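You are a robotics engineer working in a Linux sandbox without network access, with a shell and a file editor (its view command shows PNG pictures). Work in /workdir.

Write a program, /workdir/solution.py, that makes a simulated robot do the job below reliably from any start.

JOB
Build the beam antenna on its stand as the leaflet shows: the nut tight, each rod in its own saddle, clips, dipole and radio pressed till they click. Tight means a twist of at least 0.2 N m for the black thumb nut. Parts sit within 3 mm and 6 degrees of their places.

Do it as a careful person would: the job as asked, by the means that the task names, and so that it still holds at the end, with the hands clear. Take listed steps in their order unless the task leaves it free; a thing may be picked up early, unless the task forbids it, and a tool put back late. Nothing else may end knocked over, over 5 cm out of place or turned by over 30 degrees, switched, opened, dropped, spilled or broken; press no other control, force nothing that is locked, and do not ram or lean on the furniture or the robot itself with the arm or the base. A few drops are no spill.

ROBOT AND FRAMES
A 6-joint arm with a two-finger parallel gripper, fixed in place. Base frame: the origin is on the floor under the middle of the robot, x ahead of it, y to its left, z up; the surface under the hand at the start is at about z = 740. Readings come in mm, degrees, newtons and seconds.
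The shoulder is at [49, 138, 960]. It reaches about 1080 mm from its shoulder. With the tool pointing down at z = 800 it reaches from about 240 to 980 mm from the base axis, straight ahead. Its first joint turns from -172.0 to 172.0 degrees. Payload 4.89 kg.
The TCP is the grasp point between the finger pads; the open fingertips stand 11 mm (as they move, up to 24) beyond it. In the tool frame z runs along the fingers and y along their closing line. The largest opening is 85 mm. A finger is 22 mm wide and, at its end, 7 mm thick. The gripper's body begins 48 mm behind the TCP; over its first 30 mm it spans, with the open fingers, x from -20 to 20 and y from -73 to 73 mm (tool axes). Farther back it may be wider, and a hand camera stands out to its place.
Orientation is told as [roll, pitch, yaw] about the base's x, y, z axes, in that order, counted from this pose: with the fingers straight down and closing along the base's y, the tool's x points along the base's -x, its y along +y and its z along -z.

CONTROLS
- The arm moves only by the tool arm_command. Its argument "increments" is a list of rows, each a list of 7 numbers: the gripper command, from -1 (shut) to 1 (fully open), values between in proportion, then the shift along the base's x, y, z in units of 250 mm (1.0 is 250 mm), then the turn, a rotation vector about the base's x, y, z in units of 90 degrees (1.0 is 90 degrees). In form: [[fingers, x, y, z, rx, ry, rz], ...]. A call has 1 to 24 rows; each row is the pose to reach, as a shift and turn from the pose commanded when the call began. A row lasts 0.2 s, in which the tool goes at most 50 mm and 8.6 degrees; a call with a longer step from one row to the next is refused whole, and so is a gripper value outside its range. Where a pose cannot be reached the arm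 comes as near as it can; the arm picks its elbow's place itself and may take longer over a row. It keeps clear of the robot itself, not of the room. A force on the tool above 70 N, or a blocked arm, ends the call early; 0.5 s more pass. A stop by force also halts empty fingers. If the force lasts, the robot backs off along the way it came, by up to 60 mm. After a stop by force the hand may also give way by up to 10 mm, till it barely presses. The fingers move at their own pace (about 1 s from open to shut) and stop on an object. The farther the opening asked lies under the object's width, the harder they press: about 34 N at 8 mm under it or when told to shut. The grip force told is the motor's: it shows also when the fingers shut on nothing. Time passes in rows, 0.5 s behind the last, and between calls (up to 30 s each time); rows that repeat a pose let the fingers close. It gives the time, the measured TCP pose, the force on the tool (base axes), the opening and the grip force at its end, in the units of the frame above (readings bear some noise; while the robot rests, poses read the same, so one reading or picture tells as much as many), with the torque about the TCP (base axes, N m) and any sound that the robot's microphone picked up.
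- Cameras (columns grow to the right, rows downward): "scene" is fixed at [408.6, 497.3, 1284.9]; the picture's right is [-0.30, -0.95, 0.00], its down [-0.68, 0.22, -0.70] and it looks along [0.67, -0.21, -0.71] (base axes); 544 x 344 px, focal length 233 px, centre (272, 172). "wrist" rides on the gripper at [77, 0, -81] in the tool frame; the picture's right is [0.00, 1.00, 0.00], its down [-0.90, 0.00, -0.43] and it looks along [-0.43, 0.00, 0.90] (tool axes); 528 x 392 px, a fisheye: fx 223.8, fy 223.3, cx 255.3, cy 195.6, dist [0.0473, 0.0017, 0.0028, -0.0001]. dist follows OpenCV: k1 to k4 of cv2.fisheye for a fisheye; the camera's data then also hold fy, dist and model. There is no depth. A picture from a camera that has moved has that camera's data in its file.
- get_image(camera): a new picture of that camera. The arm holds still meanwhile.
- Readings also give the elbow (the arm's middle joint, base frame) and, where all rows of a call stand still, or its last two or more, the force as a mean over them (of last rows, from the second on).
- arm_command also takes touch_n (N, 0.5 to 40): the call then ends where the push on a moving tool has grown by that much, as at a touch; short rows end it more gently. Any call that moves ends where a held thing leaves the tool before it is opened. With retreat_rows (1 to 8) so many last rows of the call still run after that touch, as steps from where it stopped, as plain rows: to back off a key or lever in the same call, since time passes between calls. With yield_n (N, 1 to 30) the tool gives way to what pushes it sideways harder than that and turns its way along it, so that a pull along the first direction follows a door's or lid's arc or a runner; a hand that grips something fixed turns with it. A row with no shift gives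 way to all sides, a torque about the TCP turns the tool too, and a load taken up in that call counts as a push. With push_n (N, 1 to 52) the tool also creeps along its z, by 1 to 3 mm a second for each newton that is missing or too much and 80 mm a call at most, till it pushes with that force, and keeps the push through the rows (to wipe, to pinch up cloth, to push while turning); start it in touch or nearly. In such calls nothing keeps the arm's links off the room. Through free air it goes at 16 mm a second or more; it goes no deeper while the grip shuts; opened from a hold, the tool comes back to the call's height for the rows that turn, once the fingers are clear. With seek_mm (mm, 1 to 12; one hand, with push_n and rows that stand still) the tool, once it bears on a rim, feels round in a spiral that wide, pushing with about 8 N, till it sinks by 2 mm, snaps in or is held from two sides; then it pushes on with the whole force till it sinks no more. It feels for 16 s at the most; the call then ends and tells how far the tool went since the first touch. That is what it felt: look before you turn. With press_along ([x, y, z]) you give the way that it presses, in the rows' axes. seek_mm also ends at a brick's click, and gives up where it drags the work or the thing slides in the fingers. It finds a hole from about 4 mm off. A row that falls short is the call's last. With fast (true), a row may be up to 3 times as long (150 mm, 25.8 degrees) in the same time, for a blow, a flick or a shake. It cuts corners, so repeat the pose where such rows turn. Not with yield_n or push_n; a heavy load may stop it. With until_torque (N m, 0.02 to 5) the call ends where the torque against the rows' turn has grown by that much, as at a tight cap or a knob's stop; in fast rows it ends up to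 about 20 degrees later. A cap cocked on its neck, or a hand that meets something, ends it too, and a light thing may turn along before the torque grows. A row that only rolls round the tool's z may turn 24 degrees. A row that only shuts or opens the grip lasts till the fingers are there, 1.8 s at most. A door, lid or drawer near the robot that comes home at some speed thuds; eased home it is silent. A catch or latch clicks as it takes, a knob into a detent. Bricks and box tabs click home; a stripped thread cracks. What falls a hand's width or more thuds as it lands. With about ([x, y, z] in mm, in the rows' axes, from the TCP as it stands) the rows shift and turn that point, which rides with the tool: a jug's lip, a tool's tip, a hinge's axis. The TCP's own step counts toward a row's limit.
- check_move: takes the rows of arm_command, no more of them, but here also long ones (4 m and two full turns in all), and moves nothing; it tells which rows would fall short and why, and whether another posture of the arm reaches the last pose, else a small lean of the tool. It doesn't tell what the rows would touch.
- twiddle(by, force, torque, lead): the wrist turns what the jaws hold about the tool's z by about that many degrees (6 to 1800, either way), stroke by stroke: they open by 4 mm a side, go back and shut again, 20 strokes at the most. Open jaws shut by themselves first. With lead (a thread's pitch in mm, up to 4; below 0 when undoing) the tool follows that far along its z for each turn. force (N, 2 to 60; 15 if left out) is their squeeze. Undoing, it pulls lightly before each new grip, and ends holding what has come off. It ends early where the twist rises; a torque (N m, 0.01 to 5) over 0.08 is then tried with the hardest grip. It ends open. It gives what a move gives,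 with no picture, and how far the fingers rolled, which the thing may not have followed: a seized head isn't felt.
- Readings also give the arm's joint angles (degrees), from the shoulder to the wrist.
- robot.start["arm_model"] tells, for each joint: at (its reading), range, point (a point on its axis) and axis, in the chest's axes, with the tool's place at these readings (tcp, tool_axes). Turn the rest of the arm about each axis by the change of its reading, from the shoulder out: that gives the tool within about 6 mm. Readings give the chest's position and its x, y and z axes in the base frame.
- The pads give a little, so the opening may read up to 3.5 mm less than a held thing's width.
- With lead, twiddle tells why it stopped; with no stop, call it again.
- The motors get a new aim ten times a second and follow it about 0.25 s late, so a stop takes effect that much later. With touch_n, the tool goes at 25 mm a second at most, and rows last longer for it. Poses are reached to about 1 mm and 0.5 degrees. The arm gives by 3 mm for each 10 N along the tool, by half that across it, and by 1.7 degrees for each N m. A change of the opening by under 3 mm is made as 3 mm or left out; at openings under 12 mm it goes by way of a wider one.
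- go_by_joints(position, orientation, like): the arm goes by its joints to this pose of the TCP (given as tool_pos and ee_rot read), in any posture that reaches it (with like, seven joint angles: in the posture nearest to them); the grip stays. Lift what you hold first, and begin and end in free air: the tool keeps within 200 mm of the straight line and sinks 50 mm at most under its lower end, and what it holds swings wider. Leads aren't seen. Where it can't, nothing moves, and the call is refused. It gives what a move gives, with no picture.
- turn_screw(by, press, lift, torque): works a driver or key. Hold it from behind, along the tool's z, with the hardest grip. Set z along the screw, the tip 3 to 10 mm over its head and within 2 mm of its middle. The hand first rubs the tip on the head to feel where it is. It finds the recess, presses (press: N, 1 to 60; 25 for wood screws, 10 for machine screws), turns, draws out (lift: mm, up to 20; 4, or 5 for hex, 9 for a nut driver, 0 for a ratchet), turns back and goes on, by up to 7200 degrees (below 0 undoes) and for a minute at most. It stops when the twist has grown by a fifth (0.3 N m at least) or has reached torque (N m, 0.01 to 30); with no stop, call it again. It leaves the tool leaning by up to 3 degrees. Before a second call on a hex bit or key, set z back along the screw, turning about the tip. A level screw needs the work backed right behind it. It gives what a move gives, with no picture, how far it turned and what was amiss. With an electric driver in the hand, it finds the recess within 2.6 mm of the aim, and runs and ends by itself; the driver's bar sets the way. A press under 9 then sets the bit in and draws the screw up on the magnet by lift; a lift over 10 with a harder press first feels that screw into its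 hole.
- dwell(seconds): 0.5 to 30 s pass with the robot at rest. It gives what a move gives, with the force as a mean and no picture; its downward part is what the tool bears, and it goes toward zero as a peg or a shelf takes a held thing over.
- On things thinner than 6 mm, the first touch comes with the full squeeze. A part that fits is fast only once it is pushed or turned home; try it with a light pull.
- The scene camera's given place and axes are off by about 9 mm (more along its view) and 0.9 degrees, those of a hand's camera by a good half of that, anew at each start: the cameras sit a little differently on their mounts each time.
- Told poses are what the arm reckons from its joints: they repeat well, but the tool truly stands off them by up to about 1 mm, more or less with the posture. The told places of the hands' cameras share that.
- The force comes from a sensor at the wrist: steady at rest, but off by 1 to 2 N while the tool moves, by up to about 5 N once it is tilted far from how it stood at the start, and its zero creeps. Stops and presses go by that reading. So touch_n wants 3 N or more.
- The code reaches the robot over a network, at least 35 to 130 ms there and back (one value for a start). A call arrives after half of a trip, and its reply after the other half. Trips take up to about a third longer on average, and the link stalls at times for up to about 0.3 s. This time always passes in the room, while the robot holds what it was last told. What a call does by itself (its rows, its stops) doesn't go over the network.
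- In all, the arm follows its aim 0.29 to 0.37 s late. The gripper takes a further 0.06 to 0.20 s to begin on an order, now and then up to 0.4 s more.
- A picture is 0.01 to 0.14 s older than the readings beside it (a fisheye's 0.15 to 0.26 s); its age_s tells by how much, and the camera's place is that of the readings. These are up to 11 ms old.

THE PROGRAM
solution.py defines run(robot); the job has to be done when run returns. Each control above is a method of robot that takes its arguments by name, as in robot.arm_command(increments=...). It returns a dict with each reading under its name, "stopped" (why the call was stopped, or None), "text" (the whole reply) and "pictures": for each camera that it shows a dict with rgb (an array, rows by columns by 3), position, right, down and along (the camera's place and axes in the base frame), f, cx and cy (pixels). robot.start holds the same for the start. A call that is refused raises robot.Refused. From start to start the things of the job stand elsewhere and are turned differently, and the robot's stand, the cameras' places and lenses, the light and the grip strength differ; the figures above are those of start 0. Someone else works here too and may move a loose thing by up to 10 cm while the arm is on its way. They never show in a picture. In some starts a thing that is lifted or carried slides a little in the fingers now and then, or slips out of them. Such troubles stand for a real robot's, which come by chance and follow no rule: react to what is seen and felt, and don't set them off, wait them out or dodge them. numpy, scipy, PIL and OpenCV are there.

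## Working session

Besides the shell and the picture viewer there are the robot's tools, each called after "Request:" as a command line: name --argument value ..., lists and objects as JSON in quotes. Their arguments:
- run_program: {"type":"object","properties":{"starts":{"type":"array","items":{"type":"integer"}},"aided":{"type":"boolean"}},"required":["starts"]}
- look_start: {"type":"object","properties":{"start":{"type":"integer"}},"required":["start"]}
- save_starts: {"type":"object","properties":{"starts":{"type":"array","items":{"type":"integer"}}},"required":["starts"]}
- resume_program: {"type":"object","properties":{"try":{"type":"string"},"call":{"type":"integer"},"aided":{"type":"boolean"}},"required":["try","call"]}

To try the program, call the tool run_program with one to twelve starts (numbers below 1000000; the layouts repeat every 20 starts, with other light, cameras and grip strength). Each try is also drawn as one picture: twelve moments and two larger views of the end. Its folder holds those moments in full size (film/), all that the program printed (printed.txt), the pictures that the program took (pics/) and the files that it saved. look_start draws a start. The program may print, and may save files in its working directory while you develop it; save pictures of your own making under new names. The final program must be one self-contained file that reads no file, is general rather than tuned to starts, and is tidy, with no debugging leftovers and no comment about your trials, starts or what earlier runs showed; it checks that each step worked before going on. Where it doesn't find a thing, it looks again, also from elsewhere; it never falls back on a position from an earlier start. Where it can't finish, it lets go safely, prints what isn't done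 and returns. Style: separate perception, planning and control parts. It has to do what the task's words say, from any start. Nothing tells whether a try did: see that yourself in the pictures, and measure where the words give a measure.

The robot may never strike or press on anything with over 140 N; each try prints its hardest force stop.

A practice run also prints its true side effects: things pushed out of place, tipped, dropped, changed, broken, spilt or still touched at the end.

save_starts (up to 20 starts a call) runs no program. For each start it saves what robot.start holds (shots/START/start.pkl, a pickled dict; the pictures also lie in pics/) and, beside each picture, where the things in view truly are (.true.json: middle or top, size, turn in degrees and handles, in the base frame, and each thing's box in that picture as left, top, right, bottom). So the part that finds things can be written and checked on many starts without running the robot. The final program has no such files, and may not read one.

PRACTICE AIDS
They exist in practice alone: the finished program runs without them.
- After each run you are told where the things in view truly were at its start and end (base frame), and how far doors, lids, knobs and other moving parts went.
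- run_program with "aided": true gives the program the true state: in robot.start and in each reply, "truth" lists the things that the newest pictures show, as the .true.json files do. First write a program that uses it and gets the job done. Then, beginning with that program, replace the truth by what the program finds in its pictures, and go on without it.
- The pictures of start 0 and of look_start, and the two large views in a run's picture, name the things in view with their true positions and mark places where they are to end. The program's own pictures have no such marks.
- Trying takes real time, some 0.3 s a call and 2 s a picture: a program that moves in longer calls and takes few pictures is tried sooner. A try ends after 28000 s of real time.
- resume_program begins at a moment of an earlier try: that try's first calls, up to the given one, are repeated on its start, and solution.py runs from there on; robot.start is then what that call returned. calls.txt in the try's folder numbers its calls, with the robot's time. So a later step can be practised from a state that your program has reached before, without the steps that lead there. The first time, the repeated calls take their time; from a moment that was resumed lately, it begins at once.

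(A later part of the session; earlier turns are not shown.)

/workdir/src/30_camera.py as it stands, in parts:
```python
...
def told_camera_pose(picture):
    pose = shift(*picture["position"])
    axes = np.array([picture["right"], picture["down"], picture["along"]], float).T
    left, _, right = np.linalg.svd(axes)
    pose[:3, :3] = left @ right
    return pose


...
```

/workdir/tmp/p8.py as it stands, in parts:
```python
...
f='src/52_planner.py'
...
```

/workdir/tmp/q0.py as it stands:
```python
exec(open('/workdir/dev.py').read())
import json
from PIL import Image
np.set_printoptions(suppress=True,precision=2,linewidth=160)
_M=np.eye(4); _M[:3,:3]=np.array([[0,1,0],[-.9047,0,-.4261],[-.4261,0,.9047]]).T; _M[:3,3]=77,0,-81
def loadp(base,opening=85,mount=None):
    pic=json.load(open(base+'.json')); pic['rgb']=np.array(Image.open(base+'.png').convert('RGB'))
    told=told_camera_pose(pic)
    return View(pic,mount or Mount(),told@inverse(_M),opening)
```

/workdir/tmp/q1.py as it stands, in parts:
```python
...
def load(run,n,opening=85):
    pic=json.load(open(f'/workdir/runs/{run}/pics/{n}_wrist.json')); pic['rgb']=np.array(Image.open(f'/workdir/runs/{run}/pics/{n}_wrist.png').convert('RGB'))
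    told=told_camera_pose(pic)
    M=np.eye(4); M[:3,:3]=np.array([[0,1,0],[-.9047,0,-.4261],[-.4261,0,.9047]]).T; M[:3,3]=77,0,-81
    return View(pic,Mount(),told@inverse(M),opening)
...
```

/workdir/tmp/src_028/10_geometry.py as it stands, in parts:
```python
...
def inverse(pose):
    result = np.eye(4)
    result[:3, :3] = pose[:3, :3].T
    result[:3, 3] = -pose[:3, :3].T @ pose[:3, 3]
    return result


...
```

Request:
run_program --starts '[218,1002,1088,1021,1017,1095,1054,1059,1013,1033,1048,1087]' --aided false

```text
start 218: the program ran to its end; ended at 644 s after 336 calls; force stops 0; side effects: none; picture: runs/035_start218/film.png
truly, at the start (base frame, mm): antenna boom middle [673.0, 371.0, 755.0], turned -97.0 degrees; red antenna rod middle [500.0, -24.0, 759.0], turned -95.0 degrees; yellow antenna rod middle [509.0, 83.0, 759.0], turned -95.0 degrees; green antenna rod middle [497.0, -60.0, 759.0], turned -95.0 degrees; blue antenna rod middle [506.0, 48.0, 759.0], turned -95.0 degrees; purple antenna rod middle [503.0, 12.0, 759.0], turned -95.0 degrees; black thumb nut middle [516.0, 232.0, 747.0], turned -142.0 degrees; orange rod clip middle [565.0, 505.0, 747.0], turned -78.0 degrees; orange rod clip middle [456.0, 521.0, 747.0], turned -90.0 degrees; orange rod clip middle [436.0, 413.0, 747.0], turned -56.0 degrees; orange rod clip middle [482.0, 346.0, 747.0], turned -63.0 degrees; orange rod clip middle [454.0, 276.0, 747.0], turned -56.0 degrees; white dipole block middle [648.0, 12.0, 750.0], turned 15.0 degrees; teal link radio middle [730.0, 98.0, 773.0], turned -89.0 degrees; rod rest middle [503.0, 11.0, 750.0], turned -95.0 degrees; plug stand middle [730.0, 98.0, 748.0], turned -89.0 degrees
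truly, at the end (base frame, mm): antenna boom middle [570.0, 340.0, 809.0], turned -90.0 degrees; red antenna rod middle [570.0, 490.0, 814.0], turned -90.0 degrees; yellow antenna rod middle [570.0, 381.0, 814.0], turned -90.0 degrees; green antenna rod middle [571.0, 299.0, 814.0], turned -90.0 degrees; blue antenna rod middle [570.0, 245.0, 814.0], turned -90.0 degrees; purple antenna rod middle [571.0, 191.0, 814.0], turned -90.0 degrees; black thumb nut middle [570.0, 340.0, 816.0], turned 76.0 degrees; orange rod clip middle [570.0, 298.0, 825.0], turned -90.0 degrees; orange rod clip middle [571.0, 190.0, 825.0], turned -90.0 degrees; orange rod clip middle [571.0, 244.0, 825.0], turned -90.0 degrees; orange rod clip middle [569.0, 490.0, 825.0], turned 91.0 degrees; orange rod clip middle [570.0, 380.0, 825.0], turned -90.0 degrees; white dipole block middle [570.0, 435.0, 822.0], turned 90.0 degrees; teal link radio middle [570.0, 435.0, 849.0], turned -59.0 degrees; rod rest middle [503.0, 14.0, 750.0], turned -95.0 degrees; plug stand middle [730.0, 98.0, 748.0], turned -89.0 degrees
Setback: the nut isn't between the fingers.
The antenna is built.

start 1002: the program ran to its end; ended at 752 s after 378 calls; force stops 0; side effects: none; picture: runs/035_start1002/film.png
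truly, at the start (base frame, mm): antenna boom middle [844.0, 472.0, 755.0], turned -92.0 degrees; red antenna rod middle [596.0, 176.0, 759.0], turned -117.0 degrees; yellow antenna rod middle [644.0, 273.0, 759.0], turned -117.0 degrees; green antenna rod middle [579.0, 144.0, 759.0], turned -117.0 degrees; blue antenna rod middle [628.0, 240.0, 759.0], turned -117.0 degrees; purple antenna rod middle [612.0, 208.0, 759.0], turned -117.0 degrees; black thumb nut middle [722.0, 350.0, 747.0], turned 158.0 degrees; orange rod clip middle [581.0, 501.0, 747.0], turned -126.0 degrees; orange rod clip middle [561.0, 581.0, 747.0], turned -67.0 degrees; orange rod clip middle [536.0, 500.0, 747.0], turned -95.0 degrees; orange rod clip middle [518.0, 404.0, 747.0], turned -87.0 degrees; orange rod clip middle [576.0, 380.0, 747.0], turned -117.0 degrees; white dipole block middle [784.0, 344.0, 750.0], turned 175.0 degrees; teal link radio middle [766.0, 153.0, 773.0], turned -111.0 degrees; rod rest middle [612.0, 208.0, 750.0], turned -117.0 degrees
truly, at the end (base frame, mm): antenna boom middle [670.0, 440.0, 809.0], turned -90.0 degrees; red antenna rod middle [670.0, 590.0, 814.0], turned -90.0 degrees; yellow antenna rod middle [670.0, 480.0, 814.0], turned -90.0 degrees; green antenna rod middle [670.0, 398.0, 814.0], turned -90.0 degrees; blue antenna rod middle [670.0, 344.0, 814.0], turned -90.0 degrees; purple antenna rod middle [669.0, 290.0, 814.0], turned -90.0 degrees; black thumb nut middle [670.0, 440.0, 816.0], turned 75.0 degrees; orange rod clip middle [670.0, 480.0, 825.0], turned -90.0 degrees; orange rod clip middle [670.0, 590.0, 825.0], turned -90.0 degrees; orange rod clip middle [670.0, 290.0, 825.0], turned -90.0 degrees; orange rod clip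 middle [670.0, 398.0, 825.0], turned -90.0 degrees; orange rod clip middle [670.0, 344.0, 825.0], turned -90.0 degrees; white dipole block middle [670.0, 535.0, 822.0], turned 90.0 degrees; teal link radio middle [670.0, 535.0, 849.0], turned -81.0 degrees; rod rest middle [612.0, 207.0, 750.0], turned -117.0 degrees; plug stand middle [766.0, 153.0, 748.0], turned -111.0 degrees
Setback: stopped in row 7: the held thing left the tool.
The antenna is built.

start 1088: the program ran to its end; ended at 711 s after 358 calls; force stops 0; side effects: none; picture: runs/035_start1088/film.png
truly, at the start (base frame, mm): antenna boom middle [763.0, 412.0, 755.0], turned -91.0 degrees; red antenna rod middle [639.0, 209.0, 759.0], turned -98.0 degrees; yellow antenna rod middle [654.0, 316.0, 759.0], turned -98.0 degrees; green antenna rod middle [634.0, 173.0, 759.0], turned -98.0 degrees; blue antenna rod middle [649.0, 280.0, 759.0], turned -98.0 degrees; purple antenna rod middle [644.0, 245.0, 759.0], turned -98.0 degrees; black thumb nut middle [605.0, 6.0, 747.0], turned 74.0 degrees; orange rod clip middle [525.0, 440.0, 747.0], turned -77.0 degrees; orange rod clip middle [480.0, 495.0, 747.0], turned -68.0 degrees; orange rod clip middle [537.0, 287.0, 747.0], turned -128.0 degrees; white dipole block middle [666.0, 56.0, 750.0], turned -7.0 degrees; teal link radio middle [784.0, 171.0, 773.0], turned -103.0 degrees
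truly, at the end (base frame, mm): antenna boom middle [620.0, 440.0, 809.0], turned -90.0 degrees; red antenna rod middle [619.0, 591.0, 814.0], turned -90.0 degrees; yellow antenna rod middle [620.0, 481.0, 814.0], turned -90.0 degrees; green antenna rod middle [620.0, 399.0, 814.0], turned -90.0 degrees; blue antenna rod middle [620.0, 345.0, 814.0], turned -90.0 degrees; purple antenna rod middle [620.0, 290.0, 814.0], turned -90.0 degrees; black thumb nut middle [620.0, 440.0, 816.0], turned -7.0 degrees; orange rod clip middle [620.0, 344.0, 825.0], turned -90.0 degrees; orange rod clip middle [620.0, 398.0, 825.0], turned -90.0 degrees; orange rod clip middle [619.0, 480.0, 825.0], turned -90.0 degrees; orange rod clip middle [620.0, 290.0, 825.0], turned -90.0 degrees; orange rod clip middle [619.0, 590.0, 825.0], turned -90.0 degrees; white dipole block middle [619.0, 535.0, 822.0], turned 90.0 degrees; teal link radio middle [619.0, 535.0, 849.0], turned -72.0 degrees; rod rest middle [644.0, 245.0, 750.0], turned -98.0 degrees; plug stand middle [784.0, 171.0, 748.0], turned -103.0 degrees
The antenna is built.

start 1021: the program ran to its end; ended at 705 s after 346 calls; force stops 0; side effects: none; picture: runs/035_start1021/film.png
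truly, at the start (base frame, mm): antenna boom middle [765.0, 381.0, 755.0], turned -93.0 degrees; red antenna rod middle [654.0, 144.0, 759.0], turned -90.0 degrees; yellow antenna rod middle [653.0, 252.0, 759.0], turned -90.0 degrees; green antenna rod middle [654.0, 108.0, 759.0], turned -90.0 degrees; blue antenna rod middle [653.0, 216.0, 759.0], turned -90.0 degrees; purple antenna rod middle [654.0, 180.0, 759.0], turned -90.0 degrees; black thumb nut middle [550.0, 193.0, 747.0], turned 24.0 degrees; orange rod clip middle [597.0, 596.0, 747.0], turned -78.0 degrees; orange rod clip middle [558.0, 540.0, 747.0], turned -78.0 degrees; orange rod clip middle [541.0, 448.0, 747.0], turned -99.0 degrees; orange rod clip middle [498.0, 497.0, 747.0], turned -64.0 degrees; orange rod clip middle [560.0, 304.0, 747.0], turned -92.0 degrees; white dipole block middle [796.0, -4.0, 750.0], turned 86.0 degrees; teal link radio middle [807.0, 126.0, 773.0], turned -111.0 degrees; rod rest middle [654.0, 179.0, 750.0], turned -90.0 degrees
truly, at the end (base frame, mm): antenna boom middle [620.0, 440.0, 809.0], turned -90.0 degrees; red antenna rod middle [620.0, 590.0, 814.0], turned -90.0 degrees; yellow antenna rod middle [620.0, 479.0, 814.0], turned -90.0 degrees; green antenna rod middle [620.0, 398.0, 814.0], turned -90.0 degrees; blue antenna rod middle [621.0, 344.0, 814.0], turned -90.0 degrees; purple antenna rod middle [621.0, 290.0, 814.0], turned -90.0 degrees; black thumb nut middle [620.0, 440.0, 816.0], turned -58.0 degrees; orange rod clip middle [620.0, 398.0, 825.0], turned -90.0 degrees; orange rod clip middle [620.0, 480.0, 825.0], turned -90.0 degrees; orange rod clip middle [620.0, 344.0, 825.0], turned -91.0 degrees; orange rod clip middle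 [620.0, 290.0, 825.0], turned -90.0 degrees; orange rod clip middle [620.0, 590.0, 825.0], turned -90.0 degrees; white dipole block middle [620.0, 535.0, 822.0], turned 90.0 degrees; teal link radio middle [620.0, 535.0, 849.0], turned -82.0 degrees; rod rest middle [654.0, 179.0, 750.0], turned -90.0 degrees; plug stand middle [807.0, 126.0, 748.0], turned -111.0 degrees
The antenna is built.

start 1017: the program ran to its end; ended at 708 s after 338 calls; force stops 0; side effects: none; picture: runs/035_start1017/film.png
truly, at the start (base frame, mm): antenna boom middle [812.0, 295.0, 755.0], turned -77.0 degrees; red antenna rod middle [592.0, -74.0, 759.0], turned -109.0 degrees; yellow antenna rod middle [627.0, 28.0, 759.0], turned -109.0 degrees; green antenna rod middle [581.0, -109.0, 759.0], turned -109.0 degrees; blue antenna rod middle [616.0, -6.0, 759.0], turned -109.0 degrees; purple antenna rod middle [604.0, -40.0, 759.0], turned -109.0 degrees; black thumb nut middle [582.0, 194.0, 747.0], turned 92.0 degrees; orange rod clip middle [631.0, 463.0, 747.0], turned -77.0 degrees; orange rod clip middle [656.0, 383.0, 747.0], turned -115.0 degrees; orange rod clip middle [592.0, 248.0, 747.0], turned -64.0 degrees; orange rod clip middle [518.0, 254.0, 747.0], turned -76.0 degrees; orange rod clip middle [557.0, 125.0, 747.0], turned -113.0 degrees; white dipole block middle [777.0, -28.0, 750.0], turned -3.0 degrees; teal link radio middle [854.0, -17.0, 773.0], turned -117.0 degrees
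truly, at the end (base frame, mm): antenna boom middle [670.0, 290.0, 809.0], turned -90.0 degrees; red antenna rod middle [670.0, 439.0, 814.0], turned -90.0 degrees; yellow antenna rod middle [671.0, 330.0, 814.0], turned -90.0 degrees; green antenna rod middle [671.0, 247.0, 814.0], turned -90.0 degrees; blue antenna rod middle [670.0, 194.0, 814.0], turned -90.0 degrees; purple antenna rod middle [670.0, 140.0, 814.0], turned -90.0 degrees; black thumb nut middle [670.0, 290.0, 816.0], turned 1.0 degrees; orange rod clip middle [670.0, 194.0, 825.0], turned -90.0 degrees; orange rod clip middle [670.0, 140.0, 825.0], turned 90.0 degrees; orange rod clip middle [670.0, 330.0, 825.0], turned 90.0 degrees; orange rod clip middle [670.0, 440.0, 825.0], turned -90.0 degrees; orange rod clip middle [670.0, 248.0, 825.0], turned -90.0 degrees; white dipole block middle [670.0, 385.0, 822.0], turned 90.0 degrees; teal link radio middle [670.0, 385.0, 849.0], turned -87.0 degrees; rod rest middle [604.0, -41.0, 750.0], turned -109.0 degrees; plug stand middle [854.0, -17.0, 748.0], turned -117.0 degrees
The antenna is built.

start 1095: the program ran to its end; ended at 696 s after 361 calls; force stops 0; side effects: none; picture: runs/035_start1095/film.png
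truly, at the start (base frame, mm): antenna boom middle [774.0, 266.0, 755.0], turned -93.0 degrees; red antenna rod middle [597.0, 44.0, 759.0], turned -76.0 degrees; yellow antenna rod middle [572.0, 149.0, 759.0], turned -76.0 degrees; green antenna rod middle [606.0, 9.0, 759.0], turned -76.0 degrees; blue antenna rod middle [580.0, 114.0, 759.0], turned -76.0 degrees; purple antenna rod middle [589.0, 79.0, 759.0], turned -76.0 degrees; black thumb nut middle [650.0, -58.0, 747.0], turned -176.0 degrees; orange rod clip middle [642.0, 430.0, 747.0], turned -68.0 degrees; orange rod clip middle [566.0, 497.0, 747.0], turned -58.0 degrees; orange rod clip middle [567.0, 449.0, 747.0], turned -87.0 degrees; orange rod clip middle [603.0, 279.0, 747.0], turned -64.0 degrees; orange rod clip middle [550.0, 278.0, 747.0], turned -71.0 degrees; white dipole block middle [837.0, -68.0, 750.0], turned 5.0 degrees; teal link radio middle [725.0, 33.0, 773.0], turned -121.0 degrees; rod rest middle [589.0, 79.0, 750.0], turned -76.0 degrees; plug stand middle [725.0, 33.0, 748.0], turned -121.0 degrees
truly, at the end (base frame, mm): antenna boom middle [670.0, 340.0, 809.0], turned -90.0 degrees; red antenna rod middle [669.0, 490.0, 814.0], turned -90.0 degrees; yellow antenna rod middle [670.0, 380.0, 814.0], turned -90.0 degrees; green antenna rod middle [671.0, 298.0, 814.0], turned -90.0 degrees; blue antenna rod middle [671.0, 244.0, 814.0], turned -89.0 degrees; purple antenna rod middle [671.0, 190.0, 814.0], turned -90.0 degrees; black thumb nut middle [670.0, 340.0, 816.0], turned 129.0 degrees; orange rod clip middle [671.0, 244.0, 825.0], turned -90.0 degrees; orange rod clip middle [670.0, 298.0, 825.0], turned -90.0 degrees; orange rod clip middle [671.0,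 190.0, 825.0], turned -90.0 degrees; orange rod clip middle [670.0, 380.0, 825.0], turned 90.0 degrees; orange rod clip middle [669.0, 490.0, 825.0], turned -89.0 degrees; white dipole block middle [669.0, 435.0, 822.0], turned 90.0 degrees; teal link radio middle [669.0, 435.0, 849.0], turned -91.0 degrees; rod rest middle [589.0, 79.0, 750.0], turned -76.0 degrees; plug stand middle [725.0, 33.0, 748.0], turned -121.0 degrees
Setback: the clip isn't between the fingers.
The antenna is built.

start 1054: the program ran to its end; ended at 848 s after 427 calls; force stops 0; side effects: none; picture: runs/035_start1054/film.png
truly, at the start (base frame, mm): antenna boom middle [866.0, 389.0, 755.0], turned -81.0 degrees; red antenna rod middle [691.0, 190.0, 759.0], turned -100.0 degrees; yellow antenna rod middle [710.0, 296.0, 759.0], turned -100.0 degrees; green antenna rod middle [685.0, 155.0, 759.0], turned -100.0 degrees; blue antenna rod middle [704.0, 261.0, 759.0], turned -100.0 degrees; purple antenna rod middle [698.0, 225.0, 759.0], turned -100.0 degrees; black thumb nut middle [670.0, 567.0, 747.0], turned 91.0 degrees; orange rod clip middle [573.0, 627.0, 747.0], turned -94.0 degrees; orange rod clip middle [623.0, 468.0, 747.0], turned -72.0 degrees; orange rod clip middle [642.0, 414.0, 747.0], turned -81.0 degrees; orange rod clip middle [579.0, 483.0, 747.0], turned -74.0 degrees; orange rod clip middle [622.0, 364.0, 747.0], turned -74.0 degrees; white dipole block middle [949.0, 29.0, 750.0], turned 159.0 degrees; teal link radio middle [842.0, 112.0, 773.0], turned -57.0 degrees; rod rest middle [697.0, 225.0, 750.0], turned -100.0 degrees; plug stand middle [842.0, 112.0, 748.0], turned -57.0 degrees
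truly, at the end (base frame, mm): antenna boom middle [720.0, 440.0, 809.0], turned -90.0 degrees; red antenna rod middle [722.0, 590.0, 814.0], turned -90.0 degrees; yellow antenna rod middle [721.0, 480.0, 814.0], turned -90.0 degrees; green antenna rod middle [720.0, 398.0, 814.0], turned -91.0 degrees; blue antenna rod middle [719.0, 344.0, 814.0], turned -90.0 degrees; purple antenna rod middle [719.0, 290.0, 814.0], turned -90.0 degrees; black thumb nut middle [720.0, 440.0, 816.0], turned 18.0 degrees; orange rod clip middle [719.0, 290.0, 825.0], turned -90.0 degrees; orange rod clip middle [719.0, 344.0, 825.0], turned -90.0 degrees; orange rod clip middle [720.0, 480.0, 825.0], turned -90.0 degrees; orange rod clip middle [720.0, 398.0, 825.0], turned -91.0 degrees; orange rod clip middle [721.0, 590.0, 825.0], turned -90.0 degrees; white dipole block middle [721.0, 535.0, 822.0], turned 90.0 degrees; teal link radio middle [721.0, 535.0, 849.0], turned -33.0 degrees; rod rest middle [697.0, 225.0, 750.0], turned -100.0 degrees; plug stand middle [842.0, 112.0, 748.0], turned -58.0 degrees
Setback: the clip isn't where it was seen.
Setback: stopped in row 5: the held thing left the tool.
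Setback: the blue rod didn't come up.
The antenna is built.

start 1059: the program ran to its end; ended at 803 s after 372 calls; force stops 0; side effects: none; picture: runs/035_start1059/film.png
truly, at the start (base frame, mm): antenna boom middle [834.0, 465.0, 755.0], turned -99.0 degrees; red antenna rod middle [600.0, 109.0, 759.0], turned -110.0 degrees; yellow antenna rod middle [638.0, 211.0, 759.0], turned -110.0 degrees; green antenna rod middle [588.0, 76.0, 759.0], turned -110.0 degrees; blue antenna rod middle [625.0, 177.0, 759.0], turned -110.0 degrees; purple antenna rod middle [613.0, 143.0, 759.0], turned -110.0 degrees; black thumb nut middle [721.0, 521.0, 747.0], turned -34.0 degrees; orange rod clip middle [581.0, 583.0, 747.0], turned -68.0 degrees; orange rod clip middle [519.0, 570.0, 747.0], turned -57.0 degrees; orange rod clip middle [582.0, 439.0, 747.0], turned -68.0 degrees; orange rod clip middle [571.0, 531.0, 747.0], turned -72.0 degrees; orange rod clip middle [524.0, 376.0, 747.0], turned -81.0 degrees; white dipole block middle [754.0, 355.0, 750.0], turned -4.0 degrees; teal link radio middle [798.0, 107.0, 773.0], turned -64.0 degrees
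truly, at the end (base frame, mm): antenna boom middle [670.0, 440.0, 809.0], turned -90.0 degrees; red antenna rod middle [670.0, 590.0, 814.0], turned -90.0 degrees; yellow antenna rod middle [670.0, 480.0, 814.0], turned -90.0 degrees; green antenna rod middle [670.0, 398.0, 814.0], turned -90.0 degrees; blue antenna rod middle [669.0, 344.0, 814.0], turned -90.0 degrees; purple antenna rod middle [670.0, 290.0, 814.0], turned -90.0 degrees; black thumb nut middle [670.0, 440.0, 816.0], turned -119.0 degrees; orange rod clip middle [670.0, 344.0, 825.0], turned -90.0 degrees; orange rod clip middle [670.0, 290.0, 825.0], turned -90.0 degrees; orange rod clip middle [670.0, 590.0, 825.0], turned -90.0 degrees; orange rod clip middle [670.0, 398.0, 825.0], turned -90.0 degrees; orange rod clip middle [670.0, 480.0, 825.0], turned -90.0 degrees; white dipole block middle [670.0, 535.0, 822.0], turned -90.0 degrees; teal link radio middle [670.0, 535.0, 849.0], turned -33.0 degrees; rod rest middle [612.0, 142.0, 750.0], turned -110.0 degrees; plug stand middle [798.0, 107.0, 748.0], turned -64.0 degrees
Setback: the clip isn't between the fingers.
Setback: stopped in row 5: the held thing left the tool.
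The antenna is built.

start 1013: the program ran to its end; ended at 679 s after 333 calls; force stops 0; side effects: none; picture: runs/035_start1013/film.png
truly, at the start (base frame, mm): antenna boom middle [747.0, 351.0, 755.0], turned -88.0 degrees; red antenna rod middle [602.0, 21.0, 759.0], turned -69.0 degrees; yellow antenna rod middle [564.0, 122.0, 759.0], turned -69.0 degrees; green antenna rod middle [615.0, -13.0, 759.0], turned -69.0 degrees; blue antenna rod middle [577.0, 88.0, 759.0], turned -69.0 degrees; purple antenna rod middle [590.0, 55.0, 759.0], turned -69.0 degrees; black thumb nut middle [562.0, 489.0, 747.0], turned -130.0 degrees; orange rod clip middle [529.0, 555.0, 747.0], turned -66.0 degrees; orange rod clip middle [479.0, 547.0, 747.0], turned -63.0 degrees; orange rod clip middle [538.0, 244.0, 747.0], turned -84.0 degrees; orange rod clip middle [514.0, 418.0, 747.0], turned -100.0 degrees; white dipole block middle [727.0, 76.0, 750.0], turned -3.0 degrees; teal link radio middle [803.0, 49.0, 773.0], turned -97.0 degrees
truly, at the end (base frame, mm): antenna boom middle [620.0, 390.0, 809.0], turned -90.0 degrees; red antenna rod middle [620.0, 540.0, 814.0], turned -90.0 degrees; yellow antenna rod middle [620.0, 430.0, 814.0], turned -90.0 degrees; green antenna rod middle [620.0, 348.0, 814.0], turned -90.0 degrees; blue antenna rod middle [620.0, 294.0, 814.0], turned -90.0 degrees; purple antenna rod middle [619.0, 240.0, 814.0], turned -90.0 degrees; black thumb nut middle [620.0, 390.0, 816.0], turned 146.0 degrees; orange rod clip middle [620.0, 348.0, 825.0], turned -90.0 degrees; orange rod clip middle [620.0, 240.0, 825.0], turned -90.0 degrees; orange rod clip middle [620.0, 540.0, 825.0], turned 90.0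 degrees; orange rod clip middle [620.0, 430.0, 825.0], turned -90.0 degrees; orange rod clip middle [620.0, 294.0, 825.0], turned -90.0 degrees; white dipole block middle [620.0, 485.0, 822.0], turned 90.0 degrees; teal link radio middle [620.0, 485.0, 849.0], turned -67.0 degrees; rod rest middle [590.0, 54.0, 750.0], turned -69.0 degrees; leaflet middle [929.0, 341.0, 873.0], turned -90.0 degrees
The antenna is built.

start 1033: the program ran to its end; ended at 663 s after 329 calls; force stops 0; side effects: none; picture: runs/035_start1033/film.png
truly, at the start (base frame, mm): antenna boom middle [747.0, 351.0, 755.0], turned -88.0 degrees; red antenna rod middle [602.0, 21.0, 759.0], turned -69.0 degrees; yellow antenna rod middle [564.0, 122.0, 759.0], turned -69.0 degrees; green antenna rod middle [615.0, -13.0, 759.0], turned -69.0 degrees; blue antenna rod middle [577.0, 88.0, 759.0], turned -69.0 degrees; purple antenna rod middle [590.0, 54.0, 759.0], turned -69.0 degrees; black thumb nut middle [562.0, 489.0, 747.0], turned -130.0 degrees; orange rod clip middle [529.0, 555.0, 747.0], turned -66.0 degrees; orange rod clip middle [479.0, 547.0, 747.0], turned -63.0 degrees; orange rod clip middle [531.0, 327.0, 747.0], turned -63.0 degrees; orange rod clip middle [538.0, 244.0, 747.0], turned -84.0 degrees; orange rod clip middle [514.0, 418.0, 747.0], turned -100.0 degrees; white dipole block middle [727.0, 75.0, 750.0], turned -3.0 degrees; teal link radio middle [803.0, 49.0, 773.0], turned -97.0 degrees
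truly, at the end (base frame, mm): antenna boom middle [620.0, 390.0, 809.0], turned -90.0 degrees; red antenna rod middle [620.0, 541.0, 814.0], turned -90.0 degrees; yellow antenna rod middle [620.0, 430.0, 814.0], turned -89.0 degrees; green antenna rod middle [620.0, 349.0, 814.0], turned -90.0 degrees; blue antenna rod middle [621.0, 295.0, 814.0], turned -90.0 degrees; purple antenna rod middle [620.0, 241.0, 814.0], turned -90.0 degrees; black thumb nut middle [620.0, 390.0, 816.0], turned 143.0 degrees; orange rod clip middle [621.0, 240.0, 825.0], turned -90.0 degrees; orange rod clip middle [620.0, 294.0, 825.0], turned -90.0 degrees; orange rod clip middle [619.0, 540.0, 825.0], turned -90.0 degrees; orange rod clip middle [620.0, 430.0, 825.0], turned -90.0 degrees; orange rod clip middle [620.0, 348.0, 825.0], turned -90.0 degrees; white dipole block middle [620.0, 485.0, 822.0], turned 90.0 degrees; teal link radio middle [620.0, 485.0, 849.0], turned -67.0 degrees; rod rest middle [589.0, 56.0, 750.0], turned -69.0 degrees; leaflet middle [930.0, 341.0, 873.0], turned -90.0 degrees
Setback: the clip isn't where it was seen.
The antenna is built.

start 1048: the program ran to its end; ended at 1048 s after 441 calls; force stops 0; side effects: none; picture: runs/035_start1048/film.png
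truly, at the start (base frame, mm): antenna boom middle [763.0, 412.0, 755.0], turned -91.0 degrees; red antenna rod middle [639.0, 209.0, 759.0], turned -98.0 degrees; yellow antenna rod middle [654.0, 316.0, 759.0], turned -98.0 degrees; green antenna rod middle [634.0, 173.0, 759.0], turned -98.0 degrees; blue antenna rod middle [649.0, 280.0, 759.0], turned -98.0 degrees; purple antenna rod middle [644.0, 244.0, 759.0], turned -98.0 degrees; black thumb nut middle [605.0, 6.0, 747.0], turned 74.0 degrees; orange rod clip middle [536.0, 546.0, 747.0], turned -112.0 degrees; orange rod clip middle [583.0, 570.0, 747.0], turned -71.0 degrees; orange rod clip middle [525.0, 440.0, 747.0], turned -77.0 degrees; orange rod clip middle [481.0, 494.0, 747.0], turned -68.0 degrees; orange rod clip middle [537.0, 287.0, 747.0], turned -128.0 degrees; white dipole block middle [666.0, 56.0, 750.0], turned -7.0 degrees; teal link radio middle [784.0, 171.0, 773.0], turned -103.0 degrees
truly, at the end (base frame, mm): antenna boom middle [620.0, 440.0, 809.0], turned -90.0 degrees; red antenna rod middle [620.0, 590.0, 814.0], turned -90.0 degrees; yellow antenna rod middle [620.0, 480.0, 814.0], turned -90.0 degrees; green antenna rod middle [620.0, 398.0, 814.0], turned -90.0 degrees; blue antenna rod middle [620.0, 344.0, 814.0], turned -90.0 degrees; purple antenna rod middle [620.0, 289.0, 814.0], turned -90.0 degrees; black thumb nut middle [620.0, 440.0, 816.0], turned -20.0 degrees; orange rod clip middle [536.0, 546.0, 747.0], turned -112.0 degrees; orange rod clip middle [464.0, 426.0, 747.0], turned -123.0 degrees; orange rod clip middle [481.0, 494.0, 747.0], turned -68.0 degrees; orange rod clip middle [620.0, 590.0, 825.0], turned -90.0 degrees; white dipole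 block middle [666.0, 56.0, 750.0], turned -7.0 degrees; teal link radio middle [784.0, 171.0, 773.0], turned -103.0 degrees; leaflet middle [955.0, 382.0, 873.0], turned -98.0 degrees; rod rest middle [644.0, 244.0, 750.0], turned -98.0 degrees
Setback: stopped in row 10: the held thing left the tool.
Setback: the clip can't be brought to its seat.
Setback: the clip can't be brought to its seat.
Setback: the clip can't be brought to its seat.
Setback: the clip can't be brought to its seat.
Setback: the clip can't be brought to its seat.
Setback: the clip can't be brought to its seat.
Setback: the clip can't be brought to its seat.
Not done: clip, clip, clip, clip, dipole, radio.

start 1087: the program ran to its end; ended at 679 s after 351 calls; force stops 0; side effects: none; picture: runs/035_start1087/film.png
truly, at the start (base frame, mm): antenna boom middle [867.0, 368.0, 755.0], turned -91.0 degrees; red antenna rod middle [697.0, -16.0, 759.0], turned -108.0 degrees; yellow antenna rod middle [730.0, 87.0, 759.0], turned -108.0 degrees; green antenna rod middle [687.0, -51.0, 759.0], turned -108.0 degrees; blue antenna rod middle [719.0, 52.0, 759.0], turned -108.0 degrees; purple antenna rod middle [708.0, 18.0, 759.0], turned -108.0 degrees; black thumb nut middle [747.0, 154.0, 747.0], turned -15.0 degrees; orange rod clip middle [579.0, 367.0, 747.0], turned -105.0 degrees; orange rod clip middle [594.0, 477.0, 747.0], turned -53.0 degrees; orange rod clip middle [601.0, 426.0, 747.0], turned -93.0 degrees; orange rod clip middle [543.0, 437.0, 747.0], turned -65.0 degrees; orange rod clip middle [592.0, 317.0, 747.0], turned -71.0 degrees; white dipole block middle [667.0, 232.0, 750.0], turned 111.0 degrees; teal link radio middle [831.0, 0.0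, 773.0], turned -56.0 degrees
truly, at the end (base frame, mm): antenna boom middle [670.0, 340.0, 809.0], turned -90.0 degrees; red antenna rod middle [671.0, 490.0, 814.0], turned -90.0 degrees; yellow antenna rod middle [670.0, 380.0, 814.0], turned -90.0 degrees; green antenna rod middle [670.0, 298.0, 814.0], turned -90.0 degrees; blue antenna rod middle [669.0, 244.0, 814.0], turned -90.0 degrees; purple antenna rod middle [670.0, 190.0, 814.0], turned -90.0 degrees; black thumb nut middle [670.0, 340.0, 816.0], turned -100.0 degrees; orange rod clip middle [670.0, 490.0, 825.0], turned -90.0 degrees; orange rod clip middle [670.0, 190.0, 825.0], turned -90.0 degrees; orange rod clip middle [670.0, 298.0, 825.0], turned -90.0 degrees; orange rod clip middle [670.0, 244.0, 825.0], turned -90.0 degrees; orange rod clip middle [670.0, 380.0, 825.0], turned -90.0 degrees; white dipole block middle [670.0, 435.0, 822.0], turned 90.0 degrees; teal link radio middle [670.0, 435.0, 849.0], turned -27.0 degrees; rod rest middle [708.0, 17.0, 750.0], turned -108.0 degrees; plug stand middle [831.0, 0.0, 748.0], turned -56.0 degrees
The antenna is built.
```

View /workdir/runs/035_start1048/film.png

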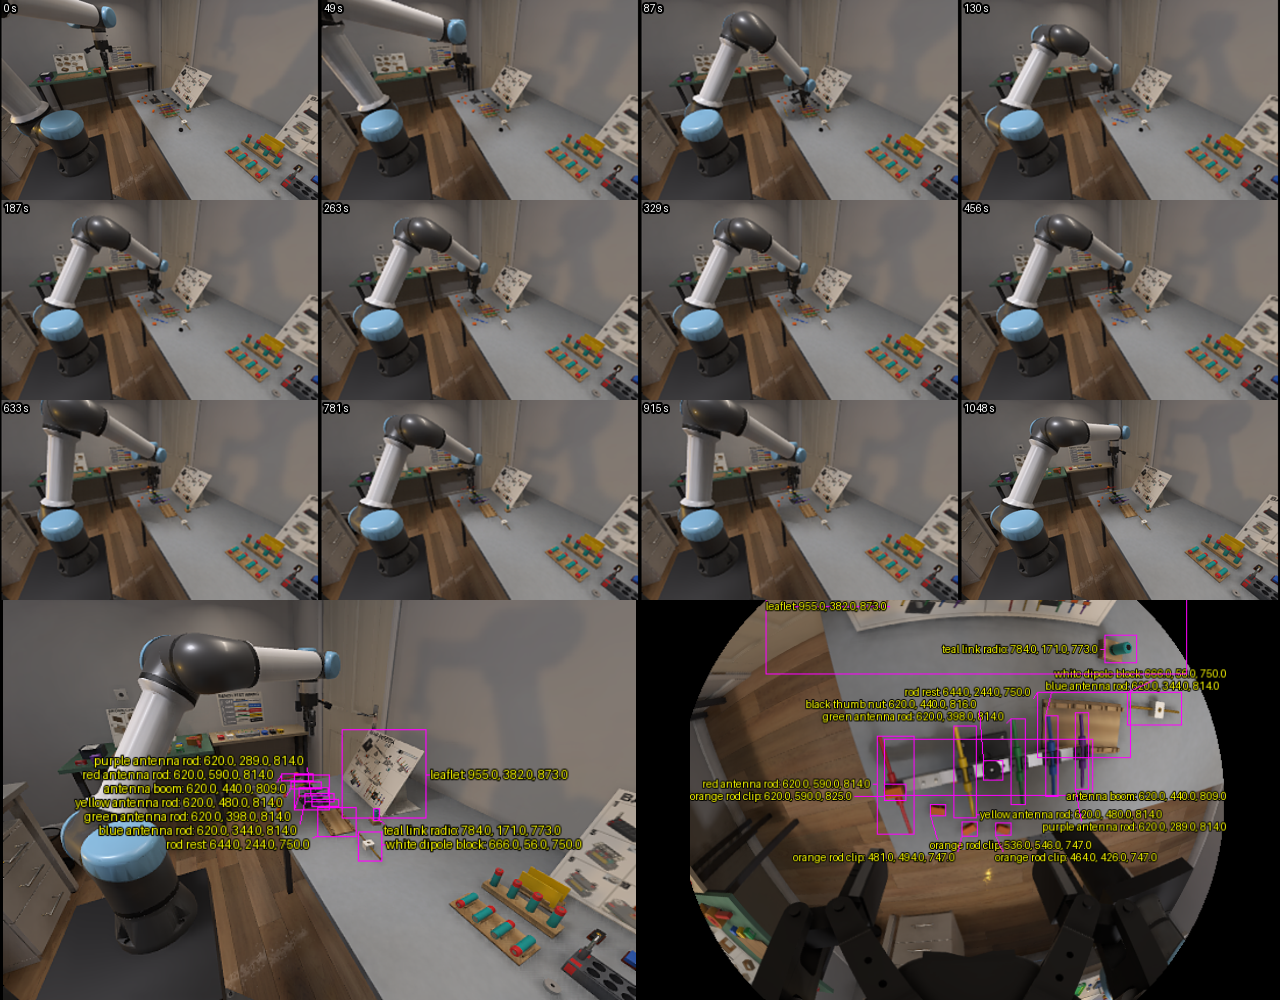

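```bash
cd /workdir && cp solution.py tmp/final_035.py && rm -rf tmp/src_035 && cp -r src tmp/src_035; ls src; cat src/*planner*.py 2>/dev/null | sed -n '1,400p' | awk 'NR>=85'
```

```text
00_head.py
10_geometry.py
20_shapes.py
30_camera.py
40_finder.py
42_calibrate.py
43_tumbled.py
44_scene.py
50_reach.py
51_grips.py
52_planner.py
60_arm.py
62_survey.py
64_hand.py
70_job.py
                opening = pinch.width + spare
                room = self.hand_room(clutter, tool, pinch.width, opening)
                back = room >= least and self._way_out(
                    clutter, tool, hand_solids(opening) + placed(kind.solids, inverse(grip)))
                if back:
                    cost = (pinch.cost + self.awkwardness(tool) + 6 / room + 8 / spare
                            + 10 * sum(near(tool, old, 6, 10) for old in self.shunned))
                    yield Transfer(pinch, grip, source, opening, back, cost)
                    break

    def _transfer(self, picks, goals, clutter):
        """The best of the picks by which a part can be brought to one of the goals, or None."""
        best = None
        for way in sorted(picks, key=lambda way: way.cost):
            for goal in goals if best is None or way.cost < best.cost else ():
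                tool, width = goal @ way.grip, way.pinch.width
                room = self.hand_room(clutter, tool, width, width + self.LET_GO)
                cost = way.cost + self.awkwardness(tool) + 6 / max(room, 1e-3)
                descent = [raised(tool, height) for height in range(20, 100, 15)]
                if room >= 0.5 and (best is None or cost < best.cost) and clutter.room(hand_solids(width), descent) > 2:
                    best = replace(way, goal=goal, cost=cost)
        return best

    def mounting(self, part, swing):
        """The way to bring a part straight to its seat, with the grip swung no further than this; else None."""
        goal, clutter = self.scene.goal(part), Clutter(self.scene.things([part]))
        goals = lookalikes(part.kind, goal)
        if part.kind is NUT:
            goals, swing = [goal @ turn(z=yaw + NUT_STROKE / 2) for yaw in (0, 180)], 0
        return self._transfer(self.picks(part.kind, part.pose, clutter, grips_of(part.kind, swing)), goals, clutter)

    def can_let_go(self, clutter, kind, tool, width):
        """Whether the hand may go to a pose with a part and open there; the nut it must hold straight."""
        straight = kind is not NUT or slant(tool) < 4
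        return straight and self.hand_room(clutter, tool, width, width + self.LET_GO) >= 0

    def nut_grip(self, seat, yaw):
        """The tool's pose round the seated nut, turned by yaw from straight across the boom."""
        return min((seat @ turn(z=yaw) @ grip for _, grip in grips_of(NUT, 0)), key=self.awkwardness)

    def pushing(self, part, height):
        """The tool's pose with the shut fingertips on top of a seated part, or None."""
        clutter = Clutter(self.scene.things([part]))
        top = self.scene.goal(part) @ shift(z=height)
        tools = [top @ turn(z=yaw) @ DOWN @ turn(y=tilt) @ shift(11 * np.sign(tilt), 0, -finger_length(0))
                 for tilt in (0, 15, -15, 30, -30) for yaw in (0, 90, 180, 270)]
        return min((tool for tool in tools if self.hand_room(clutter, tool, 0.0, 0.0) >= 1),
                   key=self.awkwardness, default=None)

    def shut_in(self):
        """The loose parts that couldn't be taken in their turn, with the earlier ones mounted."""
        scene, found = self.scene, []
        for turn_number, part in enumerate(scene.parts):
            if not part.mounted and part.pose is not None and part is not scene.boom:
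                earlier = scene.parts[:turn_number]
                clutter = Clutter(scene.things([part, *earlier]) + [(p.kind.solids, scene.goal(p)) for p in earlier])
                if not any(self.picks(part.kind, part.pose, clutter, next_grips(part.kind, part.pose), least=3.0)):
                    found.append(part)
        return found

    def _free_places(self, part, rest):
        """Places on the bare bench, the nearest first: for each, the poses in which a part is easy to take."""
        scene, kind = self.scene, part.kind
        clutter = Clutter(scene.things([part]) + [(p.kind.solids, scene.goal(p)) for p in scene.parts])
        crowd = cKDTree(clutter.points[:, :2])
        outline = surface_points(tuple(kind.solids))[::7]
        tried = [np.full(2, np.inf)]
        for spot in sorted(scene.bench.spots(), key=lambda spot: np.linalg.norm(spot - part.pose[:2, 3])):
            if np.linalg.norm(tried - spot, axis=1).min() < 45:
                continue
            poses = [upright(*spot, BENCH_Z, heading(part.pose) + yaw) @ rest for yaw in range(0, 360, 45)]
            poses = [pose for pose in poses for points in [apply(pose, outline)[:, :2]]
                     if scene.bench.room(points).min() > 20 and crowd.query(points)[0].min() > 32]
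            if poses:
                tried.append(spot)
                yield [pose for pose in poses if any(self.picks(kind, pose, clutter, next_grips(kind, pose), 8.0))]

    def parking(self, part):
        """The way to bring a part to a free place on the bench, as upright as may be; else None."""
        kind, clutter = part.kind, Clutter(self.scene.things([part]))
        for grips in (next_grips(kind, part.pose), grips_of(kind, 180, True)):
            picks = list(self.picks(kind, part.pose, clutter, grips))
            for rest in kind.rests:
                fitting = [way for way in picks if slant(rest @ way.grip) < self.SLANT]
                for poses in itertools.islice(self._free_places(part, rest), 10 if fitting else 0):
                    way = self._transfer(fitting, poses, clutter)
                    if way:
                        return way
        return None

    def _hand_fits(self, clutter, tool, solids):
        return (self._arm_fits(clutter, tool) and lowest(solids, tool) > BENCH_Z + 1
                and clutter.room(solids, [tool], 2) > 1)

    def _snatches(self, part, itself, clutter):
        """Yields (tool, width) for the ways to have the fingers round a part, however it is turned to them."""
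        middle = middle_of(part.kind, part.pose)
        far = max(itself.points - middle, key=np.linalg.norm)
        spots = [middle + share * far for share in ((0, 0.7, -0.7) if size_of(part.kind) > 30 else (0,))]
        for spot, yaw, tilt, height, past in itertools.product(
                spots, range(0, 360, 30), (0, 20, -20, 40, -40, 52, -52, 60, -60), (2, 6), (6, 0)):
            tips = hand_at(*spot[:2], max(spot[2] - 12, BENCH_Z) + height, yaw)
            tips = tips @ shift(past * np.sign(tilt), 0, -11 * abs(math.sin(math.radians(tilt)))) @ turn(y=tilt)
            x, y, z = apply(inverse(tips), itself.points).T
            between = y[(np.abs(x) < 11) & (z < 0)]
            if len(between) >= 12 and np.ptp(between) < 55 and z[np.abs(x) < 11].min() < -5.5:
                width = np.ptp(between)
                tool = tips @ shift(0, between.min() + width / 2, -finger_length(width))
                if self._hand_fits(clutter, tool, hand_solids(width + self.LET_GO)):
                    yield tool, width

    def dragging(self, part):
        """The way to drag a part that can't be taken properly furthest into the open; else None."""
        clutter, itself = Clutter(self.scene.things([part])), Clutter([(part.kind.solids, part.pose)])
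        crowd, points = cKDTree(clutter.points[:, :2]), itself.points[::25]

        @lru_cache(maxsize=None)
        def openness(step):
            return np.minimum(crowd.query((points + step)[:, :2], k=200)[0].mean(1), 65).mean()

        best, most = None, openness((0, 0, 0)) + 2
        snatches = sorted(self._snatches(part, itself, clutter), key=lambda it: it[1] / 4 + self.awkwardness(it[0]))
        for tool, width in snatches[:20]:
            hand = hand_solids(width + self.LET_GO)
            from_above = (self._way_out(clutter, tool, hand) == self.LOOK_BACK
                          and self.hand_room(clutter, tool, width, width + self.LET_GO) > 1)
            for yaw in range(0, 360, 30):
                ends = [shift(*length * turn(z=yaw)[:3, 0]) @ tool for length in range(10, 170, 10)]
                way_in = [backed(tool, length) for length in (16, 8)] if from_above else ends
                for end in ends if itself.room(hand, [*way_in, tool], 2) > 1.5 else ():
                    step = (end - tool)[:3, 3]
                    if not (self._hand_fits(clutter, end, hand)
                            and clutter.room(part.kind.solids, [shift(*step + 3 * UP) @ part.pose], 2) > 0
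                            and self.scene.bench.under(points + step + 30 * unit(step)).all()):
                        break
                    worth = openness(tuple(step.round())) - 0.03 * np.linalg.norm(step) - 0.1 * width
                    if worth > most and self._way_out(clutter, end, hand) == self.LOOK_BACK:
                        best, most = Drag(tool if from_above else end, tool, end, width), worth
        return best

    def route(self, start, end, solids, clutter):
        """Corners of a way up, across and down on which the solids, riding on the tool, keep clear."""
        floor = BENCH_Z + 170 if max(slant(start), slant(end)) > 20 else BENCH_Z
        for height in np.arange(max(start[2, 3], end[2, 3], floor), BENCH_Z + 330, 12.0):
            over_start, over_end = (self.reach.within(raised(pose, height - pose[2, 3])) for pose in (start, end))
            across = self.reach.line(over_start, over_end, 14.0, 6.0)
            if lowest(solids, over_start) > BENCH_Z + 12 and clutter.room(solids, across) >= 12:
                break
        return over_start, over_end, end


def next_grips(kind, pose):
    """The grips that bring a part nearer to its seat: from above if it is upright, else those that turn it."""
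    swing = max(15 * round(lean_of(pose) / 15) - 30, 0)
    return grips_of(kind, swing, swing > 0)
```

```bash
cd /workdir && python3 - <<'E'
exec(open('/workdir/tmp/q0.py').read())
d='runs/035_start1048'
fs=sorted(glob.glob(d+'/pics/*_wrist.json'))
T=[told_camera_pose(json.load(open(f)))@inverse(_M) for f in fs]
print(' '.join(f"{f[-14:-11]}:{','.join(str(int(x)) for x in t[:3,3])}" for f,t in list(zip(fs,T))[50:85]))
print(len(fs))
E
cat src/70_job.py | sed -n '18,215p'
```

```text
316:610,446,892 318:588,487,893 320:627,509,892 324:650,470,892 326:581,447,872 329:540,513,872 331:605,556,872 335:648,490,873 338:569,533,941 341:570,343,942 343:610,447,892 345:587,487,893 347:627,510,893 351:650,470,892 353:581,447,873 356:540,514,872 358:605,556,873 362:648,490,873 365:569,533,941 368:569,344,941 370:611,447,892 372:588,486,893 374:628,509,893 378:650,470,892 380:582,448,873 383:539,514,872 385:606,556,872 389:648,490,872 392:569,533,941 394:569,343,941 396:610,447,893 399:587,487,893 401:627,510,893 405:650,470,892 407:582,447,872
118
NUT_TORQUE = 0.4
SETBACKS = 8                 # so many are borne with at each stage of the job


class Builder:
    """Puts the parts together in the leaflet's order."""

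    def __init__(self, robot):
        self.arm = Arm(robot, Mount())
        self.scene = Scene()
        self.planner = Planner(self.arm.reach, self.scene)
        self.hand = Hand(self.arm, self.scene, self.planner)
        self.surveyor = Surveyor(self.arm, self.scene, self.hand)

    def build(self):
        setbacks = Counter()
        while SETBACKS not in setbacks.values():
            try:
                self.hand.empty()
                self._work()
                break
            except Setback as setback:
                print(f"Setback: {setback}.")
                setbacks[sum(part.fast for part in self.scene.parts)] += 1
        self._stand_clear()
        undone = [part.kind.name for part in self.scene.parts if not part.fast]
        print("Not done: " + ", ".join(undone) + "." if undone else "The antenna is built.")

    def _work(self):
        """Does whatever is still to be done."""
        scene = self.scene
        if scene.unclipped() and any(part.tumbled for part in scene.missing()):
            self._inspect(scene.unclipped())
        if scene.mislaid():
            self.surveyor.survey()
        for part in scene.missing():
            self.surveyor.hunt(part)
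        for part in self.planner.shut_in():
            self._park(part)
        for part in scene.parts:
            if part.pose is None:
                raise Setback(f"the {part.kind.name} isn't to be seen")
            if not part.mounted:
                self._mount(part)
            if not part.fast:
                self._tighten(part) if part.kind is NUT else self._push_home(part)
        self._inspect(scene.parts[1:])

    def _stand_clear(self):
        try:
            self.hand.empty()
            self.arm.travel(raised(self.arm.aim, max(OVERVIEW_Z - self.arm.aim[2, 3], 0)))
        except Setback as setback:
            print(f"Setback: {setback}.")

    def _inspect(self, parts):
        """Makes sure from above that parts sit on their seats."""
        views = self.surveyor.antenna_views()
        astray = [part for part in parts if not self.scene.seated(views, part)]
        for part in astray:
            part.lose(part.pose)
        if astray:
            raise Setback(f"the {astray[0].kind.name} isn't on its seat")

    def _park(self, part):
        """Moves a part to a free place, turning it towards upright; tells whether there was a way."""
        way = self.planner.parking(part)
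        if way:
            self.hand.pick(part, way, refuge=way.goal)
            self.hand.set_down()
        return bool(way)

    def _way_to_seat(self, part):
        """Plans how a part gets to its seat; one that is shut in or has tumbled is first moved."""
        planner = self.planner
        for _ in range(8):
            way = planner.mounting(part, 0) or planner.mounting(part, 60 if part.kind is RADIO else 15)
            if not way and self._park(part):
                continue
            way = way or planner.mounting(part, 60)
            drag = None if way else planner.dragging(part)
            if not drag:
                return way
            self.hand.drag(part, drag)
            self.surveyor.hunt(part)
            if part.pose is None:
                raise Setback(f"the {part.kind.name} isn't to be seen")
        return None

    def _mount(self, part):
        """Brings a part to its seat and, if it is one that clicks, presses it home."""
        hand, joint = self.hand, JOINTS[part.kind]
        way = self._way_to_seat(part)
        if way is None:
            part.lose(part.pose)
            raise Setback(f"the {part.kind.name} can't be brought to its seat")
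        hand.pick(part, way)
        clicks = self.arm.clicks
        if not any(self._lower(way.goal, joint) for _ in range(3)):
            raise Setback(f"the {part.kind.name} doesn't go on to its seat")
        rests = way.goal
        if part.kind is NUT:
            rests = raised(way.goal, hand.gap(way.goal))
            self.arm.press(4, rows=4)
            self.arm.follow(self.arm.rolling(NUT_STROKE), until_torque=0.1)
        elif joint.snap_top:
            self._press((18, 25, 31), clicks, self.arm.pose[2, 3] - hand.gap(way.goal) - 2.5)
        part.sit()
        hand.let_go(rests)
        if joint.snap_top:
            part.fast = self.arm.clicks > clicks
        self._check(part)

    def _check(self, part):
        """Makes sure by a picture, or else by more of them, that a part sits on its seat."""
        view = self.arm.look()
        if not self.scene.seated([view], part):
            self._inspect([part])
        elif part.kind in (BOOM, NUT):
            self.scene.refit_boom([view])

    def _lower(self, goal, joint):
        """Lines the held part up and lowers it; tells whether its stud, pegs or pin have entered."""
        arm, hand = self.arm, self.hand
        hand.go(hand.tool_for(raised(goal, joint.meets + 12)))
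        view = arm.look()
        if not (hand.grips() and hand.refit(view)):
            raise Setback(f"the {hand.part.kind.name} doesn't sit right in the fingers")
        goal = self.scene.sighted_goal(view, hand.part, goal, hand.held)
        tool = hand.tool_for(goal)
        if not self.planner.can_let_go(hand.clutter(), hand.part.kind, tool, hand.width):
            raise Setback(f"the {hand.part.kind.name} has slid too far in the fingers")
        arm.travel(raised(tool, joint.meets + 3), pace=5)
        touched = arm.feel(raised(tool, -3), force=4, pace=2)

        def stuck():
            return touched and hand.grips() and hand.gap(goal) > joint.entered

        if stuck() and joint.snap_top:
            arm.press(7, rows=5)
        if stuck() and hand.part.kind not in RODS.values():
            arm.press(8, seek_mm=3)
            arm.follow([shift(*(arm.aim - tool)[:3, 3]) @ tool] * 3)
        if not hand.grips():
            raise Setback(f"the {hand.part.kind.name} slipped out")
        return touched and not stuck()

    def _press(self, forces, clicks, floor):
        """Presses harder and harder till a click is heard, or the hand has sunk to a floor."""
        arm = self.arm
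        for force in forces:
            if arm.clicks > clicks or arm.pose[2, 3] < floor:
                break
            arm.press(force, rows=8)
        arm.press(1.5, rows=5)

    def _push_home(self, part):
        """Presses a part that hasn't clicked yet with the tips of the shut fingers."""
        arm, joint = self.arm, JOINTS[part.kind]
        tool = self.planner.pushing(part, joint.snap_top)
        if tool is None:
            raise Setback(f"the {part.kind.name} can't be pressed")
        arm.set_opening(0.0)
        self.hand.go(raised(tool, joint.meets + 6))
        clicks = arm.clicks
        arm.feel(raised(tool, -2), force=4, pace=2)
        self._press((25, 36, 46), clicks, tool[2, 3] - 2.5)
        home = arm.clicks > clicks or abs(arm.pose[2, 3] - tool[2, 3]) < 1.0
        arm.travel(raised(tool, 30), pace=15)
        arm.set_opening(FULL_OPENING / 2)
        self._check(part)
        if not home:
            raise Setback(f"the {part.kind.name} doesn't click")
        part.fast = True

    def _tighten(self, nut):
        """Runs the nut down in short strokes with a light grip, then tightens it."""
        arm, seat = self.arm, self.scene.goal(nut)
        width = PINCHES[NUT][0].width
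        start = self.planner.nut_grip(seat, NUT_STROKE / 2)
        height = (nut.pose - seat)[2, 3]
        lead = NUT_PITCH * NUT_STROKE / 360
        arm.set_opening(width + 6)
        self.hand.go(raised(start, height + 22))
        idle = arm.force
        if arm.feel(raised(start, height)):
            raise Setback("the fingers don't get round the nut")
        for _ in range(NUT_STROKES):
            resists = "torque" in arm.stop
            back = [arm.aim, *arm.rolling(wrap(heading(arm.aim) - heading(start))), raised(start, height)]
            arm.follow(back + back[-1:], [width + 6] * len(back) + [width - 5])
            if resists:
                arm.twiddle(by=NUT_STROKE, lead=NUT_PITCH, force=25, torque=NUT_TORQUE)
                nut.fast = "torque" in arm.stop
                if nut.fast:
                    break
            else:
                arm.follow(arm.rolling(NUT_STROKE, lead), until_torque=0.08)
```

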